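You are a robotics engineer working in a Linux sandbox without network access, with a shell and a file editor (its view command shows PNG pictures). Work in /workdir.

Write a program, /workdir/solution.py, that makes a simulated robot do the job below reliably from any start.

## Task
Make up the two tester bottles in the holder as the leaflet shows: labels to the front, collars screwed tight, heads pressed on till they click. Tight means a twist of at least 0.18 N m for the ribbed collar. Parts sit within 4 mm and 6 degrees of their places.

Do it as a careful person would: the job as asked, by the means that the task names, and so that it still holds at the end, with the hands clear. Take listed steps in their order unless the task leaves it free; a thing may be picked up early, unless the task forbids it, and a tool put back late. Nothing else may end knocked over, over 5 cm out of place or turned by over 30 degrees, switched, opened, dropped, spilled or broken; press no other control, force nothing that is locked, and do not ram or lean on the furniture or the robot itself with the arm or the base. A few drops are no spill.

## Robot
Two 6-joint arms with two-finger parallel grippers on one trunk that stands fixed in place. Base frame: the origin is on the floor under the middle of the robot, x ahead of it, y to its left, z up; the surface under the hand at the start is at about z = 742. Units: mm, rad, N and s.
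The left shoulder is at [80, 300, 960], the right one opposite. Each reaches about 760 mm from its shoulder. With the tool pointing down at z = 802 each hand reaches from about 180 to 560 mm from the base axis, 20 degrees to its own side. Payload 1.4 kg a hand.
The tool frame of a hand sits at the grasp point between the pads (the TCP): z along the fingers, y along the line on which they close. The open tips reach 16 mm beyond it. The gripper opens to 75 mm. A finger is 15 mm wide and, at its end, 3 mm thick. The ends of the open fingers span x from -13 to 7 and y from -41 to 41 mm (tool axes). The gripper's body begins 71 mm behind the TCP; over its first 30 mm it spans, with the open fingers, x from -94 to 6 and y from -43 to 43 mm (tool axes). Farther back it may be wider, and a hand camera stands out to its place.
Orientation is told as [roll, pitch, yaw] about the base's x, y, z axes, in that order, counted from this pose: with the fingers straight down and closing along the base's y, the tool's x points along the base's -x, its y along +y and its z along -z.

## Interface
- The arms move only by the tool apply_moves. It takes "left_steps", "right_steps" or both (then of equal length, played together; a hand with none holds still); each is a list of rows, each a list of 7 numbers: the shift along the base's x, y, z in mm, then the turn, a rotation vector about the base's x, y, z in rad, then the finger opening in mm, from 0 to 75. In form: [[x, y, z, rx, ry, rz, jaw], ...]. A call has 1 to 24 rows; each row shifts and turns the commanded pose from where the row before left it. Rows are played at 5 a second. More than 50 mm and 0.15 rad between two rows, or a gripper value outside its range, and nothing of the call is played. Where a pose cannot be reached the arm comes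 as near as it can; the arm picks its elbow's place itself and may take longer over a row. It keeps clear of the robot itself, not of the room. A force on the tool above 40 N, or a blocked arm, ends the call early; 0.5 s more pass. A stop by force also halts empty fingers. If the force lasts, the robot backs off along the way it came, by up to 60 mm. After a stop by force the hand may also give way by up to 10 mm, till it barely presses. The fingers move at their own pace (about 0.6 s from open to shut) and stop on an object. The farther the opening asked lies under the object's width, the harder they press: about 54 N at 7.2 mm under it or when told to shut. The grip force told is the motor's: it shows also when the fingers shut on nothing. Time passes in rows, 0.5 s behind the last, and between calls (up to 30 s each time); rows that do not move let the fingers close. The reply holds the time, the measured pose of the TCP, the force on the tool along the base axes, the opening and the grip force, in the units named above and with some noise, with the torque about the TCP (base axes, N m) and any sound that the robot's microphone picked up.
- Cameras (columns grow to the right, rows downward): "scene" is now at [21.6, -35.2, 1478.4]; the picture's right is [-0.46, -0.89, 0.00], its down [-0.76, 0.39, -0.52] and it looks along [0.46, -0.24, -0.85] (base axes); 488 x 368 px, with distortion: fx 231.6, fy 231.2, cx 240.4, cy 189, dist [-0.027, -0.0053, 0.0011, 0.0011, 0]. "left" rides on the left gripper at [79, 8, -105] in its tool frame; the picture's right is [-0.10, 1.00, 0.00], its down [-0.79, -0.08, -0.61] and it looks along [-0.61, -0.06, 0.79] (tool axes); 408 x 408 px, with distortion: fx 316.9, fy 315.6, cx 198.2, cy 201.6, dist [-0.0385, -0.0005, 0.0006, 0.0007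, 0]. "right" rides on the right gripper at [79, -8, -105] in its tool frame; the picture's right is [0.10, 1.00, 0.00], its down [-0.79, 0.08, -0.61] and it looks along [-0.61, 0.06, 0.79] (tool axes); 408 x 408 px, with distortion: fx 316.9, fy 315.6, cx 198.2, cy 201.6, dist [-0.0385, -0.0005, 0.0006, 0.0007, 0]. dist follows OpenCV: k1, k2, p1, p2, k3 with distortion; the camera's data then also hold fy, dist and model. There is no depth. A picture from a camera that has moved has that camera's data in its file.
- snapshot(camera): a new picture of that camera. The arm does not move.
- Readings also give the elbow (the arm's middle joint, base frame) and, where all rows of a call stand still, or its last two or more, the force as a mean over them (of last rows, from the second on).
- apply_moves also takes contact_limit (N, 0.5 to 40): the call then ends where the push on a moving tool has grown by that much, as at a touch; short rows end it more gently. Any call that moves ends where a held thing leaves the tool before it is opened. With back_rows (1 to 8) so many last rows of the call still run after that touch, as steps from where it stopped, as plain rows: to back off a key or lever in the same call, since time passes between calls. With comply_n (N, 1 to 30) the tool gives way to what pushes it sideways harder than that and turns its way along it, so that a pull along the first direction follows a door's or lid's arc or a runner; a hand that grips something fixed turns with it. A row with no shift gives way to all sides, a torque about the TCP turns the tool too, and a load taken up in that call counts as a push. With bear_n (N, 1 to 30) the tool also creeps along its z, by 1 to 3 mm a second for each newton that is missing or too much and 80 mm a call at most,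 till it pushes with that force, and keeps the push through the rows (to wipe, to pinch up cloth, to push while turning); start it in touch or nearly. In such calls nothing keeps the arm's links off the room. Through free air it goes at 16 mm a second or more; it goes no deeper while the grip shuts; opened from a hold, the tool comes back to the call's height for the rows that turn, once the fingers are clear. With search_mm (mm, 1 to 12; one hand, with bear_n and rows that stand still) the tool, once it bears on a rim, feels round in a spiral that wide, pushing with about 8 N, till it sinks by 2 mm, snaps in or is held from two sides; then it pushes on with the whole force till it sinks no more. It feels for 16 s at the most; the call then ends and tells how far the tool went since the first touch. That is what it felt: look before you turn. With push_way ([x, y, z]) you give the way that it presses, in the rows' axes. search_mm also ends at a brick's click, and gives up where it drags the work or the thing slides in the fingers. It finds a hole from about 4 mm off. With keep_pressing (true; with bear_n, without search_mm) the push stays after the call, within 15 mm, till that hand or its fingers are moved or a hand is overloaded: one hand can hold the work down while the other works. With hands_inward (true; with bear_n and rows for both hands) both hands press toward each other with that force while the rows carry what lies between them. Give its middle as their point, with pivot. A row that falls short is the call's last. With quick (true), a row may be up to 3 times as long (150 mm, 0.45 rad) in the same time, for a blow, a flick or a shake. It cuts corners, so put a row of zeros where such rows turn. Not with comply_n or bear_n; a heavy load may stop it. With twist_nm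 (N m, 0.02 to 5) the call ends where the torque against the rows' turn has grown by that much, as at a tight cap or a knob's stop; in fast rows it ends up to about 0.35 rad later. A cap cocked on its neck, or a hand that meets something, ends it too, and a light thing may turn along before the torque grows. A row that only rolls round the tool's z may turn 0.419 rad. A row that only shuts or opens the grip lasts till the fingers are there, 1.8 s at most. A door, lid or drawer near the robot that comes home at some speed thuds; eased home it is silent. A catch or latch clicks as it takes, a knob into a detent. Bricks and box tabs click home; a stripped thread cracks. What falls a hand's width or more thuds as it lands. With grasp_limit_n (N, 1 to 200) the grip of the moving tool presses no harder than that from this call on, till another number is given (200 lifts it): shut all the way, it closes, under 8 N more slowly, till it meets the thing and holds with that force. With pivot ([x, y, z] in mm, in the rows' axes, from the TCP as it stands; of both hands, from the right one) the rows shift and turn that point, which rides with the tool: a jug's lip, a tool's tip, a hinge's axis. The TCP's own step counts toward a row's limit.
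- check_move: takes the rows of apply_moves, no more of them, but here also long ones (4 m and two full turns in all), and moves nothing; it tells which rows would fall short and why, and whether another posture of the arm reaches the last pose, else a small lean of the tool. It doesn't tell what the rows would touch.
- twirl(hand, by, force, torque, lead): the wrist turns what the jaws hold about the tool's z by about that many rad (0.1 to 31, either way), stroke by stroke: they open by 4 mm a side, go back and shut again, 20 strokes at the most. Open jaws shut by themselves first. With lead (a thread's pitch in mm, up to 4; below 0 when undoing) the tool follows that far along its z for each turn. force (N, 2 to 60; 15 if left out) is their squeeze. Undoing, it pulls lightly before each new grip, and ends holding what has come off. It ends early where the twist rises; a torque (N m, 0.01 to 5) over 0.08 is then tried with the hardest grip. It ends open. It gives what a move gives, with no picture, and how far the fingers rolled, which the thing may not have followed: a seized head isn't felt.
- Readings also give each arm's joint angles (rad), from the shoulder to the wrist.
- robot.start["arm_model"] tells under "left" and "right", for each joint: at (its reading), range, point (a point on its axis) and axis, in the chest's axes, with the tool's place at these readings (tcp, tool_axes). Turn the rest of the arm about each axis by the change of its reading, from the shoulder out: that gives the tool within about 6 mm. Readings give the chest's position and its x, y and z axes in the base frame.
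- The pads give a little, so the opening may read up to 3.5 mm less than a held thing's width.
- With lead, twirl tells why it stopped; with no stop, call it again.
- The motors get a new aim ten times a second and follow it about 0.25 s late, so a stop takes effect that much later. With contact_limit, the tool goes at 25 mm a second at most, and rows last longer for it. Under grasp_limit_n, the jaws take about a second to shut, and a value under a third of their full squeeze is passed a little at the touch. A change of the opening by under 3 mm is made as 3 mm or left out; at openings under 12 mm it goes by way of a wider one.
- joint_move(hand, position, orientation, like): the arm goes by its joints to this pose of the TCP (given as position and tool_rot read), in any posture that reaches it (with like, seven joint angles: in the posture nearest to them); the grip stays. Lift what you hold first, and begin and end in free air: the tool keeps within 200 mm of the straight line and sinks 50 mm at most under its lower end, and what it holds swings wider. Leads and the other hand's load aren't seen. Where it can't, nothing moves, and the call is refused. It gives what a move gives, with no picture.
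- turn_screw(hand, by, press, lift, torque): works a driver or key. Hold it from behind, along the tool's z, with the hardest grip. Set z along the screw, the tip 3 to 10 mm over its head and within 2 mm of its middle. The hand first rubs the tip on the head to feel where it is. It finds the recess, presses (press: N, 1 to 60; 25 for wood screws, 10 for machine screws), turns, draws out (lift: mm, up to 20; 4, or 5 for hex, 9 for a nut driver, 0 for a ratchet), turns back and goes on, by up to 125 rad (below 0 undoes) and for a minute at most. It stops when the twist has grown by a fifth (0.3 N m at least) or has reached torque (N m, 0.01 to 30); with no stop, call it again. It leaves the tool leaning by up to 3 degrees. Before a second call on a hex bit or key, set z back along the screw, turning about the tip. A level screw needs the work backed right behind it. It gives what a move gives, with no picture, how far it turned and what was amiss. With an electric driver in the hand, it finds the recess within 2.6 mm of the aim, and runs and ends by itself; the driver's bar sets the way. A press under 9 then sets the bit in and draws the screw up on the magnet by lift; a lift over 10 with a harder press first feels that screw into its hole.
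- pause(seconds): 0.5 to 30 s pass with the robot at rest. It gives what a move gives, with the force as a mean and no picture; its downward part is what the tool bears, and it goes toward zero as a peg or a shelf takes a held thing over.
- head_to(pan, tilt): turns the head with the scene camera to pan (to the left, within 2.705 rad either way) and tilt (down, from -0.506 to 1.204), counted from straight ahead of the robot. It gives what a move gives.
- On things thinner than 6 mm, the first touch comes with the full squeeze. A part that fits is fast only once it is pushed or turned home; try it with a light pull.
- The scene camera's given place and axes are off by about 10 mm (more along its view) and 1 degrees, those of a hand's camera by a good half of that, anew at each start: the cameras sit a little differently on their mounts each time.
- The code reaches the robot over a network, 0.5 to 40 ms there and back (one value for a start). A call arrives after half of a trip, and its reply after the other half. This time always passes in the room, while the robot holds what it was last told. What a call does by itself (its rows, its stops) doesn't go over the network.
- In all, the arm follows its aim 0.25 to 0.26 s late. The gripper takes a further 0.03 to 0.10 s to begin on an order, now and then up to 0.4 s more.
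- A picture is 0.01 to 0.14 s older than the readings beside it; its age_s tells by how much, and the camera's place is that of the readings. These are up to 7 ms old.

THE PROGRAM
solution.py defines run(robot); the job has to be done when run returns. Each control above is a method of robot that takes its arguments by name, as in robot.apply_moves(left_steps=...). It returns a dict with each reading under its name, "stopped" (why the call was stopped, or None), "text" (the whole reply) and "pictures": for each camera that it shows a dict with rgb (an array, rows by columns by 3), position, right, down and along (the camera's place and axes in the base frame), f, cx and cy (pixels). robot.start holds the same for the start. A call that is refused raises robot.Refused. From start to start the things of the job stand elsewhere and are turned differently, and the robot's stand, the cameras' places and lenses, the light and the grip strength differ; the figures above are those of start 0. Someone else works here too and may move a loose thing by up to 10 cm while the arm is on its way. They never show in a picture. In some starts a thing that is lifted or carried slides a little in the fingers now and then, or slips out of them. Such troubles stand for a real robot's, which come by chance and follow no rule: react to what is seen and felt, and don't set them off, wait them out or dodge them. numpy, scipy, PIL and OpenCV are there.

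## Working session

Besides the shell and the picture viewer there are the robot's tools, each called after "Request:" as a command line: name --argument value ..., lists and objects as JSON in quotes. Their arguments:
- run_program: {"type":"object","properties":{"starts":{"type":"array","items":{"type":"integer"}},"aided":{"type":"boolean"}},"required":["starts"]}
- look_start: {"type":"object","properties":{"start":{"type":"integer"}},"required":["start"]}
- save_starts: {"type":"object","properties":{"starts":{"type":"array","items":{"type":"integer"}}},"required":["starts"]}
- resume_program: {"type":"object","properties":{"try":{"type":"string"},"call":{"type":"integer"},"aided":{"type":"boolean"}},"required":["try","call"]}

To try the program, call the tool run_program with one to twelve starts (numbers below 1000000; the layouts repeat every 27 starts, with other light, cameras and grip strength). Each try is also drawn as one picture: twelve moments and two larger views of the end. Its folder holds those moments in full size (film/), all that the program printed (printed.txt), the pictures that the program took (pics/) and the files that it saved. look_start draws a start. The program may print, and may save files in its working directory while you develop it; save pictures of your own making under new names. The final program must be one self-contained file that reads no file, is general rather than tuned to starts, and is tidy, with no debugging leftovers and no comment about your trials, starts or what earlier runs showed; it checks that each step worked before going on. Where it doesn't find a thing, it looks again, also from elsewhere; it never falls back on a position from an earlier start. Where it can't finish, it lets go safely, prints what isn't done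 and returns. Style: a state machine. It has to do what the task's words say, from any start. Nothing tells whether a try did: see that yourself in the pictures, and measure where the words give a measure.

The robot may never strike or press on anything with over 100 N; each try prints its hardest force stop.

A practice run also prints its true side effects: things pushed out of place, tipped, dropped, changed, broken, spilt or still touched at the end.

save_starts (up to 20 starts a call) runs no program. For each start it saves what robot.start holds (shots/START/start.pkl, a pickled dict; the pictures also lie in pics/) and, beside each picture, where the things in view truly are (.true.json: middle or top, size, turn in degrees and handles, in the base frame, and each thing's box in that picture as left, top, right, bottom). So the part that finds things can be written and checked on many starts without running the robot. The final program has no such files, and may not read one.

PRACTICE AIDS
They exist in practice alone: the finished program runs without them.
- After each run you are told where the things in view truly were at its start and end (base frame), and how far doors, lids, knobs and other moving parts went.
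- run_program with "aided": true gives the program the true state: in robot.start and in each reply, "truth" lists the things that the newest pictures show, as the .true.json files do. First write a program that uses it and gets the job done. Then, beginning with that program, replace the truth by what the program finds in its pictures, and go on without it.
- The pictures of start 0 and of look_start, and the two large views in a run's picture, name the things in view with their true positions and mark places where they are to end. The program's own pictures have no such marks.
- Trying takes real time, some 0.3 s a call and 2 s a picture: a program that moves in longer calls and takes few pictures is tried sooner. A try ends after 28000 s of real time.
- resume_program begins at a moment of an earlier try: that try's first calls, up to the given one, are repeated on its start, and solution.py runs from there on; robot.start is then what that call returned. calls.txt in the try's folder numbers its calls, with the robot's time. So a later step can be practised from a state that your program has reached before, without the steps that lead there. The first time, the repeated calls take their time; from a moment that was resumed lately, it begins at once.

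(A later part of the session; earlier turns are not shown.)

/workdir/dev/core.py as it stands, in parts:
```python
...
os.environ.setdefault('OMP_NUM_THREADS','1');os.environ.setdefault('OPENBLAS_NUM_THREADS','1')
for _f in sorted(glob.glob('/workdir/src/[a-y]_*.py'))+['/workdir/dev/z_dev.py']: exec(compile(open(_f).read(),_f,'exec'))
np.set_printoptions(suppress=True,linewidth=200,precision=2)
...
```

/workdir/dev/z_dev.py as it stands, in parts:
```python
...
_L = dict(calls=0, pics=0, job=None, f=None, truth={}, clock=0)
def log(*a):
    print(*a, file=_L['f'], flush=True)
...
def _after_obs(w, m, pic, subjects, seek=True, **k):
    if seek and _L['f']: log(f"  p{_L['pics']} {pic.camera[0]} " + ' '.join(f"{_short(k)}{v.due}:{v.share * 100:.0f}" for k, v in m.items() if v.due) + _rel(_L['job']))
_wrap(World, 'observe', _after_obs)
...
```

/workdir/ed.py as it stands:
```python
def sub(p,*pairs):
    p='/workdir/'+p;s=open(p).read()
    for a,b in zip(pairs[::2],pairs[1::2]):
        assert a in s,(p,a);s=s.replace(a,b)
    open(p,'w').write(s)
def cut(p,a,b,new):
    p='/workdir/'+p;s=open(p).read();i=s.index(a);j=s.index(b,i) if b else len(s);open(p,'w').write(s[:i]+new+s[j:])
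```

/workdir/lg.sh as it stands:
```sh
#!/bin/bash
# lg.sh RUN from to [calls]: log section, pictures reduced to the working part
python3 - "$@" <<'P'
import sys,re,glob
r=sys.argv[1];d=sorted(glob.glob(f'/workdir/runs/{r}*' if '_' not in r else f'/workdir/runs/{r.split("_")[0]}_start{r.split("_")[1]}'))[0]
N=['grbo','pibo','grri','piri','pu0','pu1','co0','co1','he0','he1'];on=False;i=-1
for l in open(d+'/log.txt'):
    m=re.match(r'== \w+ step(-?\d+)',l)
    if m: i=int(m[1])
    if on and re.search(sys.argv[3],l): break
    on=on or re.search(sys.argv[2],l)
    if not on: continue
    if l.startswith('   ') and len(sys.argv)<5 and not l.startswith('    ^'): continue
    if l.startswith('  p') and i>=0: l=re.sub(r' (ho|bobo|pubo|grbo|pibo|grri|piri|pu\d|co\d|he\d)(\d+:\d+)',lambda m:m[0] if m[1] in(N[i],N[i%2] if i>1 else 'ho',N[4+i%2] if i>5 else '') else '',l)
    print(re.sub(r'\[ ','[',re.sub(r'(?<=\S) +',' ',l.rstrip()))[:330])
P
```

```bash
cd /workdir; python3 - <<'E'
from ed import *
sub('dev/z_dev.py',"    if seek and _L['f']: log(","    if seek and _L['f'] and sys._getframe(2).f_code.co_name not in ('try_out', 'heading_holds'): log(")
sub('lg.sh',"    if not on: continue\n","    if not on: continue\n    k=l[:7]\n    if l.startswith('  p') and k==globals().get('last'): continue\n    last=k\n")
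E
for s in 0 11; do grep -E 'find' runs/029_start$s/log.txt | head -7 | tail -5| cut -c1-150; done; ./lg.sh 029_11 '== CHOOSE step0' '== CARRY' | cut -c1-170 | head -12; echo; ./lg.sh 029_0 '== CARRY step0' '== CHOOSE step1' c | cut -c1-190 | grep -B4 -A2 '^!!'; ./lg.sh 029_0 'call564' 'zzz' c | cut -c1-190 | grep -m1 -B7 -A2 '^!!'
```

```text
  find grbo True [535.3 -21.1 744.5] h120 t0 ([530.0, -23.0, 830.0], 27.0, 0)
  find pibo True [536.1  65.6 744.5] h-13 t0 ([531.0, 63.0, 830.0], -104.0, 0)
  find bobo True [478.3  24.7 744.4] h-13 t0 
  find grbo True [537.6 -21.5 744.4] h119 t0 ([530.0, -23.0, 830.0], 27.0, 0)
  find pibo True [532.2  65.  752.4] h-11 t0 ([531.0, 63.0, 830.0], -104.0, 0)
  find grbo True [491.5 170.1 740.8] h142 t0 ([486.0, 157.0, 821.0], 48.0, 0)
  find pibo True [477.  247.1 740.8] h70 t0 ([473.0, 233.0, 821.0], -21.0, 0)
  find bobo True [446.8 240.5 740.7] h-173 t0 
  find grbo True [485.  168.1 748.7] h142 t0 ([486.0, 157.0, 821.0], 48.0, 0)
  find pibo True [470.9 244.6 748.6] h70 t0 ([473.0, 233.0, 821.0], -21.0, 0)
== CHOOSE step0 green bottle call36 cpu24
  p17 s ho280:77 grbo57:51 T[4.5 0.1 2.3]
== PICK step0 green bottle call37 cpu25
  p18 l grbo245:59 T[5.9 6.9 2.4] T[5.8 5.2 2.3]
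  p19 l grbo267:40 T[6. 7. 2.3] T[5.8 5.4 2.2]
!! Trouble it is not where it was
== RECOVER step0 green bottle call42 cpu26
== CHOOSE step0 green bottle call45 cpu26
  p20 s ho280:77
== LOCATE step0 green bottle call46 cpu26
  p21 l ho389:77
  find grbo True [490.2 162.6 743.3] h135 t0 ([486.0, 157.0, 821.0], 48.0, 0)

  p25 l ho538:77 grbo154:68 seat[2.6 4.6 54.3] ax[-0.7 -1.6] yaw-1.9 btilt0.1 inhand[-2. 0.2 3.6] a[-37.1 -0.1] T[4. -2.8 0.8]/2 T[5. -4.3 0.6]
  p26 r grbo210:82 seat[2.6 4.8 54.2] ax[-0.7 -1.6] yaw176.8 btilt0.1 inhand[-3.3 0.4 3.9] a[-36.9 -0. ] T[4.5 -2.8 1. ]/2 T[4.9 -4.3 0.9]
  p27 l ho536:77 grbo97:100 seat[2.5 4.6 54.3] ax[-0.7 -1.5] yaw176.8 btilt0.1 inhand[-3.4 0.4 4. ] a[-37. -0.] T[4.5 -2.9 1. ]/2 T[5. -4.3 0.8]
== INSERT step0 green bottle call62 cpu29
!! Trouble the right arm is at the end of its reach
== RECOVER step0 green bottle call62 cpu29
   c63 t113 l n2 d[0. 0. 0.] r[0. 0. 0.] j75 -> [311.3 -4.8 853.5] F[-0.4 -0.3 1. ] M[0.01, 0.04, 0.05] g75.1/0.0
--
   c65 t115 r n4 d[1.1 -0.2 25. ] r[0. 0.2 -0.2] j0 -> [412.4 -164.3 973.8] F[0.1 0.4 -1.9] M[0.0, -0.03, -0.02] g21.8/23.3
== SET_ASIDE step0 green bottle call65 cpu29
   c66 t119 l n18 d[-79.1 508.5 183.7] r[2. 18.5 102.6] j75 -> [231.3 505.4 1036.1] F[-0.7 -1.9 -2.8] M[0.07, 0.02, 0.06] g75.1/0.0
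   c67 t123 r n14 d[-52.3 318.2 -56.9] r[-1.3 0.4 17.1] j0 -> [359. 153.9 917.8] F[-4.1 -6.1 -0.6] M[0.02, -0.01, 0.06] g21.8/23.4
!! Trouble no free way for the left arm
== RECOVER step0 green bottle call67 cpu30
   c68 t124 l n2 d[0. 0. 0.] r[0. 0. 0.] j75 -> [231.5 505.4 1036.1] F[0.2 0.2 -1.5] M[0.04, -0.04, 0.01] g75.1/0.1
   c594 t864 r n2 d[0.5 -0.3 -7.9] r[-0.3 0.4 -0. ] j0 -> [412.3 -164.7 958.7] F[2.9 1.2 12.9] M[-0.02, 0.02, -0.01] g22.6/42.2
      lag [1.7 -0.6 -5. ] [0.6 11.2 2.4 -7.8 8.8 4.6]
   c595 t865 r n2 d[0.3 -0.3 -8.6] r[-0.2 0.3 -0. ] j0 -> [412.6 -164.6 952.4] F[3. 0.7 17.4] M[0.04, -0.11, 0.03] g22.6/42.3 {'heard': 'snap'}
      lag [1.7 -1. -7.3] [2.2 13.8 7.5 -12.9 14.3 2.8]
   c596 t866 r n3 d[-0.9 1.2 15.1] r[0.9 -1.1 0.1] j0 -> [413.4 -164. 959.2] F[-1.4 -0.7 -0.6] M[0.03, -0.04, -0.02] g22.6/43.2
== RELEASE step8 head call596 cpu131
   c597 t867 r n2 d[0. 0. 0.] r[0. 0. 0.] j40 -> [413.9 -163.9 958.8] F[3. 1.1 0.5] M[0.05, 0.02, 0.01] g39.6/0.1
!! Trouble the right arm is at the end of its reach
== RECOVER step8 head call597 cpu131
   c598 t868 l n2 d[0. 0. 0.] r[0. 0. 0.] j75 -> [435.3 -34.7 964.4] F[1.6 -0.2 1.1] M[0.03, 0.0, -0.01] g75.1/0.0
```

```bash
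cd /workdir && wc -l src/* && cat mk.sh && cat lg.sh && cat ed.py && ls runs 2>/dev/null | tail -30; ls
```

```text
   182 src/a_geometry.py
   259 src/b_shapes.py
   142 src/c_vision.py
   379 src/d_world.py
   130 src/e_finder.py
   337 src/f_planner.py
   137 src/g_hands.py
   101 src/h_eyes.py
   451 src/j_job.py
  2118 total
#!/bin/bash
# mk.sh [extra python lines | file]
cd /workdir; { for f in src/[a-y]_*.py; do cat $f; echo; done; cat dev/z_dev.py; for a in "$@"; do if [ -f "$a" ]; then cat "$a"; else echo "$a"; fi; done; } > solution.py; python3 -c "import solution"
#!/bin/bash
# lg.sh RUN from to [calls]: log section, pictures reduced to the working part
python3 - "$@" <<'P'
import sys,re,glob
r=sys.argv[1];d=sorted(glob.glob(f'/workdir/runs/{r}*' if '_' not in r else f'/workdir/runs/{r.split("_")[0]}_start{r.split("_")[1]}'))[0]
N=['grbo','pibo','grri','piri','pu0','pu1','co0','co1','he0','he1'];on=False;i=-1
for l in open(d+'/log.txt'):
    m=re.match(r'== \w+ step(-?\d+)',l)
    if m: i=int(m[1])
    if on and re.search(sys.argv[3],l): break
    on=on or re.search(sys.argv[2],l)
    if not on: continue
    k=l[:7]
    if l.startswith('  p') and k==globals().get('last'): continue
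    last=k
    if l.startswith('   ') and len(sys.argv)<5 and not l.startswith('    ^'): continue
    if l.startswith('  p') and i>=0: l=re.sub(r' (ho|bobo|pubo|grbo|pibo|grri|piri|pu\d|co\d|he\d)(\d+:\d+)',lambda m:m[0] if m[1] in(N[i],N[i%2] if i>1 else 'ho',N[4+i%2] if i>5 else '') else '',l)
    print(re.sub(r'\[ ','[',re.sub(r'(?<=\S) +',' ',l.rstrip()))[:330])
P
def sub(p,*pairs):
    p='/workdir/'+p;s=open(p).read()
    for a,b in zip(pairs[::2],pairs[1::2]):
        assert a in s,(p,a);s=s.replace(a,b)
    open(p,'w').write(s)
def cut(p,a,b,new):
    p='/workdir/'+p;s=open(p).read();i=s.index(a);j=s.index(b,i) if b else len(s);open(p,'w').write(s[:i]+new+s[j:])
025_start5
025_start7
025_start8
025_start9
026_start12
027_start11
027_start13
027_start19
027_start2
027_start20
027_start21
027_start22
027_start24
027_start25
027_start26
027_start3
027_start9
028_start0
029_start0
029_start1
029_start11
029_start19
029_start2
029_start20
029_start22
029_start25
029_start26
029_start4
029_start6
029_start9
dev
ed.py
lg.sh
mk.sh
pics
runs
shots
solution.py
src
src_v1
src_v2
src_v3
start0
tab.py
```

```bash
cd /workdir && cat src/j_job.py
```

```text
# ------------------------------------------------------------------------------------------ job

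BOTTLE_HOLD = Hold(height=147, width=23.4, force=25, pad=(-2, 0, 4))
RING_HOLD = Hold(height=10.5, width=36.5, force=12, pad=(0, 0, 9))
PUMP_HOLD = Hold(height=166, width=11.4, force=20, pad=(-1, 0, 6))
COLLAR_HOLD = Hold(height=13, width=32, force=20, pad=(-1, 0, 7),
                   spare=Hold(height=10, width=32, force=20, pad=(0, 0, 10.5)))
HEAD_HOLD = Hold(height=16, width=24, force=30, pad=(-1, 0, 6), azimuths=(-20, -10, 0, 10, 20, 160, 170, 180, 190, 200),
                 spare=Hold(height=14.5, width=24, force=20, pad=(0, 0, 12), azimuths=(-130, -50, 0, 50, 130, 180)))
PUMP_SEAT = NECK_TOP - FLANGE
RACK_PLACES = shift([(RACK_X, y, RACK_TOP - FLANGE) for y in (RACK_HOLE_Y, -RACK_HOLE_Y)])
THREAD_LENGTH, THREAD_PITCH = 6.0, 3.0
FIRM_GRIP, HARDEST_PRESS = 45, 31
SCREWING, PROVING = (29, 0.45), (11, 0.38)  # the pace of a stroke and the twist that ends it
SETBACKS_PER_STEP, PICKS_PER_STEP = 8, 16


def leaflet(world):
    """The steps in the leaflet's order, the green bottle's part before the pink one's."""
    steps = [Step(bottle, BOTTLE_HOLD, world.holder, shift((POCKET_X, y, PLATE_TOP)), (POCKET_TOP - PLATE_TOP,))
             for bottle, y in zip(world.bottles, (POCKET_Y, -POCKET_Y))]
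    for parts, hold, seat, gates, proud in ((world.rings, RING_HOLD, SHOULDER_TOP, (NECK_TOP - SHOULDER_TOP,), 0),
                                            (world.pumps, PUMP_HOLD, PUMP_SEAT, (FLANGE + 2, 36), 0),
                                            (world.collars, COLLAR_HOLD, NECK_TOP - 15, (53, 35, 25, 16), THREAD_LENGTH),
                                            (world.heads, HEAD_HOLD, PUMP_SEAT + STEM_STEP, (STEM_TOP - STEM_STEP,), 0)):
        steps += [Step(part, hold, bottle, shift(seat * Z), gates, proud) for part, bottle in zip(parts, world.bottles)]
    return steps


class State(Enum):
    SURVEY = auto()
    INSPECT = auto()
    CHOOSE = auto()
    LOCATE = auto()
    PICK = auto()
    RAKE = auto()
    SET_ASIDE = auto()
    CARRY = auto()
    INSERT = auto()
    PRESS = auto()
    RELEASE = auto()
    CHECK = auto()
    TIGHTEN = auto()
    RECOVER = auto()
    FINISH = auto()
    DONE = auto()


class Job:
    """The state machine. Each state is a method that gives the next state, or raises Trouble."""

    def __init__(self, robot):
        self.robot, self.world = robot, World(robot.start)
        self.planner = Planner(self.world)
        self.hands = {arm: Hand(robot, self.planner, arm) for arm in self.world.arms.values()}
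        self.eyes = Eyes(robot, self.planner, self.hands)
        self.steps = leaflet(self.world)
        self.step, self.transfer = self.steps[0], None
        self.state = self.fallback = State.SURVEY

    @property
    def hand(self):
        return self.hands[self.transfer.arm]

    @property
    def helper(self):
        return self.hands[self.world.other(self.transfer.arm)]

    def run(self):
        while self.state is not State.DONE:
            self.advance()

    def advance(self):
        try:
            self.state = getattr(self, self.state.name.lower())()
        except (Trouble, self.robot.Refused) as trouble:
            print(f"{self.step}: {trouble}")
            self.step.setbacks += 1
            self.state = State.RECOVER if self.step.setbacks <= SETBACKS_PER_STEP else State.FINISH

    def survey(self):
        """Clears the view and finds the large things with the head's camera, or else with the raised hands."""
        world, (left, right) = self.world, self.hands.values()
        for hand in (left, right):
            hand.swing()
            self.eyes.set_camera(hand.arm)
        wanted = [world.holder, world.pump_board, *world.bottles, world.bottle_board]
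        for hand, angle in ((None, 0), (None, 25), (None, -25), (left, -20), (right, -20)):
            if hand:
                hand.swing(angle * DEG)
            else:
                self.robot.head_to(pan=angle * DEG, tilt=1.0)
            self.eyes.look(hand.arm.name if hand else "scene")
            for thing in wanted:
                if not thing.known:
                    self.eyes.find(thing, origin(world.holder.pose) if world.holder.known else BENCH_MIDDLE, 480)
            if all(thing.known for thing in wanted):
                for bottle in world.bottles:
                    self.eyes.find(bottle, origin(bottle.pose), 50)
                self.fallback = State.INSPECT
                return State.INSPECT
        raise Trouble("not found: " + ", ".join(thing.name for thing in wanted if not thing.known))

    def inspect(self):
        """Looks at the work with each hand, which finds the small parts and the arm's own errors."""
        world = self.world
        for arm, board, parts in ((world.arms["left"], world.bottle_board, world.rings),
                                  (world.arms["right"], world.pump_board, world.collars + world.heads)):
            middle = carry(world.holder.pose, 30 * Z)
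            for part in parts:
                world.lose(part, board.pose)
            self.hands[world.other(arm)].park()
            self.eyes.go_and_look(arm, middle, distance=400, behind=[world.holder])
            for aside in (-25 * DEG, 25 * DEG):
                spot = carry(board.pose, 60 * Z)
                matches = self.eyes.go_and_look(arm, spot, arm.bearing(spot) + aside, 300)
                for part in parts:
                    if not part.known or matches[part].due > 30 and matches[part].share < 0.65:
                        self.eyes.find(part, spot, 220)
            if board is world.pump_board:
                for pump, place in zip(world.pumps, board.pose @ RACK_PLACES):
                    world.put(pump, place, spread((1, 1, 0), (1.5, 1.5, 0.3)), board, frame=place @ shift(FLANGE * Z))
                self.eyes.go_and_look(arm, carry(board.pose, (RACK_X, 0, RACK_TOP)), distance=260, dip=20 * DEG, behind=[board])
            for aside in (-30 * DEG, 30 * DEG):
                self.eyes.go_and_look(arm, middle, arm.bearing(middle) + aside, 240, behind=[world.holder])
            self.hands[arm].park()
        self.fallback = State.CHOOSE
        return State.CHOOSE

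    def choose(self):
        """Takes the first step that is not done, after a glance whether the large things still stand where they did."""
        step = next((step for step in self.steps if not step.done), None)
        if step is None:
            return State.FINISH
        self.step = step
        self.eyes.glance("scene")
        if step.placed:
            return State.TIGHTEN
        if not step.part.known:
            return State.LOCATE
        if not step.part.hand:
            return State.PICK
        return State.CARRY if self.transfer.stop is None else State.SET_ASIDE

    def views_of(self, point, dip, behind=()):
        """Brings one hand's camera after the other to see a point."""
        for arm in sorted(self.hands, key=lambda arm: -arm.side * point[1]):
            self.hands[self.world.other(arm)].park()
            azimuth = arm.bearing(point) + self.world.random.normal(0, 0.15 * self.step.setbacks)
            if self.eyes.go_and_look(arm, point, azimuth, 260, dip, behind):
                yield arm

    def locate(self):
        """Searches for the part: in the seat or the rack that it may have dropped into, then on the bench, from
        the place where it was last seen outward."""
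        world, step, part = self.world, self.step, self.step.part
        last = carry(part.pose, part.shape.middle) * (X + Y) + origin(world.table.pose) * Z
        nests = [(step.base, step.seat @ shift(step.proud * Z), State.CHECK)]
        nests += [(world.pump_board, place, State.PICK) for pump, place in zip(world.pumps, RACK_PLACES) if pump is part]
        for base, place, onward in nests:
            pinch = place @ shift(step.hold.height * Z)
            if np.linalg.norm((origin(base.pose @ pinch) - last)[:2]) < 70:
                for _ in self.views_of(origin(base.pose @ pinch), 25 * DEG, [base, *world.stack_on(base)]):
                    if self.eyes.confirm(part, base.pose @ place, base.pose @ pinch, base):
                        return onward
        for spot in self.search_spots(last):
            for _ in self.views_of(spot + 55 * Z, 55 * DEG):
                if self.eyes.find(part, spot, 250):
                    return State.PICK
        raise Trouble("it is nowhere to be seen")

    def search_spots(self, last):
        """Where to look: at the last place, where the head's camera makes the part out, and round about."""
        part = self.step.part
        yield last
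        for hand in self.hands.values():
            hand.park()
        self.eyes.look("scene")
        if self.eyes.find(part, last, 450):
            self.world.lose(part)
            yield carry(part.pose, part.shape.middle)
        yield from last + 170 * compass(6)

    def pick(self):
        """Goes up to the part under the hand's camera, grips it and lifts it free."""
        world, part = self.world, self.step.part
        self.step.picks += 1
        if self.step.picks > PICKS_PER_STEP:
            raise Trouble("no grip on it has served")
        self.transfer = self.planner.transfer(self.step)
        if self.transfer is None:
            return State.RAKE
        hand, arm, hold, grip = self.hand, self.transfer.arm, self.transfer.hold, self.transfer.grip
        self.helper.park()
        hand.open(min(hand.opening, hold.opening))
        hand.travel(backed_off(part.pose @ grip))
        hand.open(hold.opening)
        world.loosen(part, spread((0, 0, 3), (2, 2, 0)), shift(origin(part.pose @ grip)))
        self.expect(self.eyes.glance(arm.name)[part].good)
        self.check_nozzle()
        hand.move(backed_off(part.pose @ grip, 18))
        self.expect(not self.eyes.look(arm.name)[part].bad)
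        hand.settle(part.pose @ grip, 0.8)
        self.expect(not self.eyes.look(arm.name)[part].bad)
        lift = self.planner.lift_height(part)
        hand.shut(hold.force)
        if not -5 < arm.gap - hold.width < 2:
            raise Trouble("the fingers missed it")
        self.take_up()
        hand.move(shift(lift * Z) @ arm.pose)
        return State.CHOOSE

    def rake(self):
        """Draws a part that can't be gripped where it is into the open with the shut fingers."""
        part = self.step.part
        arm, (outside, *tools), run = self.planner.rake(self.step)
        hand, ways = self.hands[arm], shift(-origin(part.pose)) @ tools
        self.hands[self.world.other(arm)].park()
        hand.open(0.0)
        hand.travel(outside)
        for way in ways:
            self.eyes.look(arm.name)
            hand.move(shift(origin(part.pose)) @ way, 6)
        hand.move(outside)
        self.world.lose(part, shift(run) @ part.pose)
        return State.LOCATE

    def expect(self, seen):
        """Gives up a part that is not seen at its place for lost."""
        if not seen:
            self.world.lose(self.step.part)
            raise Trouble("it is not where it was")

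    def check_nozzle(self):
        if self.step.part in self.world.heads and not self.eyes.heading_holds(self.step.part):
            raise Trouble("its nozzle points another way than it seemed")

    def take_up(self):
        """Enters the part as held: the fingers have brought its axis into their middle plane."""
        part, arm = self.step.part, self.transfer.arm
        across, pinch = arm.pose[:3, 1], carry(part.pose, self.transfer.hold.height * Z)
        centred = aligned(part.pose, z_axis(part.pose) - across * (across @ z_axis(part.pose)), pinch)
        centred = shift(across * (across @ (origin(arm.pose) - pinch))) @ centred
        self.world.put(part, centred, spread(3, (1.5, 0.7, 1.5)), beside=arm, hand=arm, frame=arm.pose)

    def tool_for(self, goal):
        """The tool pose that brings the held part to a goal; a round part keeps its heading."""
        part = self.step.part
        if part.shape.round:
            goal = pose(aligned(part.pose, z_axis(goal))[:3, :3], origin(goal))
        return goal @ inverse(part.local)

    def watch(self, sway=0.0):
        """Looks with both hands how the held part sits in the fingers and over its base, which a touch may sway."""
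        world, part, base, tool = self.world, self.step.part, self.step.base, self.hand.arm.pose
        if base in world.bottles:
            world.jostle(world.stack_on(base), spread((0.5, 0.5, 0.3), (0.3, 0.3, 0)), base.pose)
            world.tie(base, world.holder, aligned(base.pose, z_axis(world.holder.pose)), spread((sway + 0.1, sway + 0.1, 90), 100))
        self.world.loosen(part, spread(0.7, 0.4), tool)
        return [self.eyes.track(part, hand.arm.name, spread((2, 6, 2), (3, 1, 3)), tool) for hand in (self.hand, self.helper)]

    def bring_helper(self, points, behind):
        """Has the free hand look at the held part from the side."""
        arm = self.transfer.arm
        facing = np.arctan2(-arm.pose[0, 1], arm.pose[1, 1])
        return self.eyes.go_and_look(self.helper.arm, points, facing + arm.side * 85 * DEG, 220, 20 * DEG, behind)

    def set_aside(self):
        """Puts the part down on the table, to take it again with another grip."""
        part, hand = self.step.part, self.hand
        stop = self.planner.nearest_stop(part, self.transfer.hold) if self.transfer.stop is None else self.transfer.stop
        self.helper.park()
        hand.travel(shift(30 * Z) @ stop @ inverse(part.local))
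        self.bring_helper(carry(part.pose, part.shape.middle), [part])
        self.watch()
        hand.move(self.tool_for(shift(6 * Z) @ stop), 6)
        self.watch()
        hand.move(self.tool_for(stop), 3)
        self.let_go()
        self.world.set_down(part, stop, 3)
        hand.move(backed_off(hand.arm.pose))
        self.eyes.look(hand.arm.name)
        return State.CHOOSE

    def let_go(self):
        part, hand = self.step.part, self.hand
        self.world.put(part, part.pose, spread(2, 2), beside=part, frame=hand.arm.pose)
        hand.open(self.transfer.hold.opening)

    def carry(self):
        """Brings the part over its seat."""
        step, hand, arm = self.step, self.hand, self.transfer.arm
        part, rise = step.part, step.entry + self.planner.HOVER
        tools = step.goal @ turn(Z, np.arange(0, 360, 5) * DEG if part.shape.round else np.zeros(1)) @ inverse(part.local)
        stack = self.world.stack_on(step.base)
        cost = self.planner.handling_cost(arm, tools, rise, step.hold, stack + [part])
        if not np.isfinite(cost.min()):
            return State.SET_ASIDE
        self.helper.park()
        hand.travel(shift(rise * Z) @ tools[cost.argmin()])
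        self.world.jostle(stack, spread((0, 0, 1), (1, 1, 0)), step.base.pose)
        self.world.loosen(part, spread((1, 3, 1), (1.5, 0.3, 1.5)), arm.pose)
        if self.bring_helper(carry(step.goal, np.outer(step.entry + np.array([-10, 0, 15]), Z)), stack + [part])[step.base].bad:
            raise Trouble(f"the {step.base.name} is not where it was")
        if not any(match.good for match in self.watch()):
            raise Trouble("it can't be made out in the fingers")
        return State.PRESS if part in self.world.heads else State.INSERT

    def line_up(self, above):
        """Steers the held part by sight to a point in the frame of its seat."""
        for _ in range(4):
            self.hand.settle(self.tool_for(self.step.goal @ shift(above)), 0.7)
            self.watch()
            if np.linalg.norm((origin(self.step.offset) - above)[:2]) < 1:
                break

    def insert(self):
        """Lowers the part through each narrow place; where it catches, it is lifted and tried a little aside."""
        step, hand = self.step, self.hand
        for gate in step.gates:
            for tries, aside in enumerate([0 * Z, 0 * Z, *1.3 * compass(4)]):
                if tries or gate == step.entry or np.linalg.norm(origin(step.offset) - (gate + 4) * Z) > 1.5:
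                    self.line_up((gate + 4) * Z + aside)
                hand.move(self.tool_for(step.goal @ shift((gate - 6) * Z + aside)), 5)
                self.watch(sway=2)
                if origin(step.offset)[2] < gate - 2:
                    break
            else:
                raise Trouble("it catches on the way to its seat")
        hand.move(self.tool_for(step.goal @ shift((step.proud + 0.3) * Z)), 5)
        return State.RELEASE

    def press(self):
        """Presses the head on until it clicks. It can't be turned after that, so its nozzle is checked first."""
        step, hand = self.step, self.hand
        hand.shut(FIRM_GRIP)
        self.eyes.look(hand.arm.name)
        self.check_nozzle()
        self.line_up((step.entry + 3) * Z)
        hand.move(self.tool_for(step.goal @ shift((step.entry - 2) * Z)), 3)
        home = self.tool_for(step.goal)
        step.done = hand.press(home, HARDEST_PRESS)
        hand.move(home)
        return State.RELEASE

    def release(self):
        self.world.jostle(self.world.stack_on(self.step.base), spread((0, 0, 0.5), (0.7, 0.7, 0)), self.step.base.pose)
        self.let_go()
        self.hand.move(backed_off(self.hand.arm.pose))
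        return State.CHECK

    def check(self):
        """Sees whether the part stays at its seat."""
        step, world = self.step, self.world
        pinch = step.part.pose @ shift(step.hold.height * Z)
        matches = [self.eyes.track(step.part, arm.name, spread(5, 4), pinch)
                   for arm in sorted(self.hands, key=lambda arm: -np.linalg.norm(origin(arm.pose) - origin(pinch)))]
        seen = any(match.good for match in matches)
        self.expect(seen or step.done)
        if not seen or not step.sits(step.proud):
            raise Trouble("it does not sit right")
        if step.part in world.heads and not step.done and origin(step.offset)[2] > 1.2:
            raise Trouble("it did not click")
        world.tie(step.part, step.base, self.levelled(step.proud), spread((0.3, 0.3, 30), (3, 3, 0.4)))
        step.placed, step.done = True, not step.proud
        return State.CHOOSE

    def levelled(self, height):
        """The part's pose at a height over its seat, turned as it is now."""
        goal = self.step.goal
        return pose(aligned(self.step.part.pose, z_axis(goal))[:3, :3], carry(goal, height * Z))

    def tighten(self):
        """Screws the collar down stroke by stroke, until it has twice withstood the twist from a new grip."""
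        step, world = self.step, self.world
        arm, tools = self.planner.stroke(step)
        grips, swept = inverse(step.goal) @ tools, np.abs(np.unwrap(heading(tools)) - heading(tools[0]))
        self.transfer = Transfer(arm, step.hold, grips[0])
        hand, proud = self.hand, np.clip(origin(step.offset)[2], 0, step.proud)
        self.helper.park()
        hand.open(min(hand.opening, step.hold.opening))
        hand.travel(backed_off(shift(proud * Z) @ tools[0]))
        hand.open(step.hold.opening)
        if self.eyes.look(arm.name)[step.part].bad:
            raise Trouble("it is not where it was")
        hand.move(shift(proud * Z) @ step.goal @ grips[0])
        self.eyes.look(arm.name)
        withstood, resisted = 0, False
        for _ in range(int(6 * np.pi / swept[-1]) + 14):
            heights = np.maximum(proud - swept / (2 * np.pi) * THREAD_PITCH, 0)
            tools = shift(heights[:, None] * Z) @ step.goal @ grips
            hand.shut(FIRM_GRIP)
            start = arm.pose
            resisted = hand.twist(shift(-0.7 * Z * (proud > 0)) @ tools, *(PROVING if resisted else SCREWING))
            turned = -heading(arm.pose @ inverse(start))
            hand.open(step.hold.opening)
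            withstood = withstood + 1 if resisted and turned < 5 * DEG else 0
            if withstood == 2:
                break
            proud = 0.0 if resisted else heights[-1]
            hand.follow(arm.solve(shift(proud * Z) @ step.goal @ grips[swept <= max(turned, 0)][::-1]), 45)
        hand.move(backed_off(arm.pose))
        world.jostle(world.stack_on(step.base), spread((0.1, 0.1, 2), (1.5, 1.5, 0)), step.base.pose)
        for each in self.steps:
            if each.base is step.base and each.placed:
                play = 1.2 if each.part in world.rings else 0.4
                world.put(each.part, each.goal, spread((0.2, 0.2, 0), (play, play, 2 if each is step else 0.3)), step.base,
                          frame=step.goal)
        if not self.eyes.look(arm.name)[step.part].good or not step.sits() or withstood < 2:
            raise Trouble("it did not go down tight")
        step.done = True
        return State.CHOOSE

    def recover(self):
        """Gets the hands clear after a setback, and notes a part that has left the fingers. A head that is on its
        stem is never pulled at; any other part that keeps giving trouble is taken anew."""
        step = self.step
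        for arm, hand in self.hands.items():
            hand.keep_still()
            if hand.load and arm.gap < 3:
                self.world.lose(hand.load)
            if hand.load in self.world.heads and step.is_in():
                return State.RELEASE
            if hand.load:
                hand.move(shift(self.planner.lift_height(hand.load) * Z) @ arm.pose)
            elif min(self.planner.clearance(arm, arm.joints)) < 12:
                hand.open(hand.opening or min(arm.gap + 12, WIDE_OPEN))
                hand.move(backed_off(arm.pose))
        if step.part.hand and step.setbacks % 2 == 0:
            return State.SET_ASIDE
        for hand in sorted(self.hands.values(), key=lambda hand: hand.load is not None):
            hand.park()
        return self.fallback

    def finish(self):
        """Puts down what is still held, draws the hands clear and tells what is not done."""
        for means in (self.release,) if self.step.is_in() else (self.set_aside, self.release):
            with contextlib.suppress(Trouble, self.robot.Refused):
                if self.step.part.hand:
                    means()
        for hand in self.hands.values():
            with contextlib.suppress(Trouble, self.robot.Refused):
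                hand.park()
        undone = [str(step) for step in self.steps if not (step.placed and step.done)]
        print("Not done: " + "; ".join(undone) if undone else "Both testers are made up.")
        return State.DONE


def run(robot):
    Job(robot).run()
```

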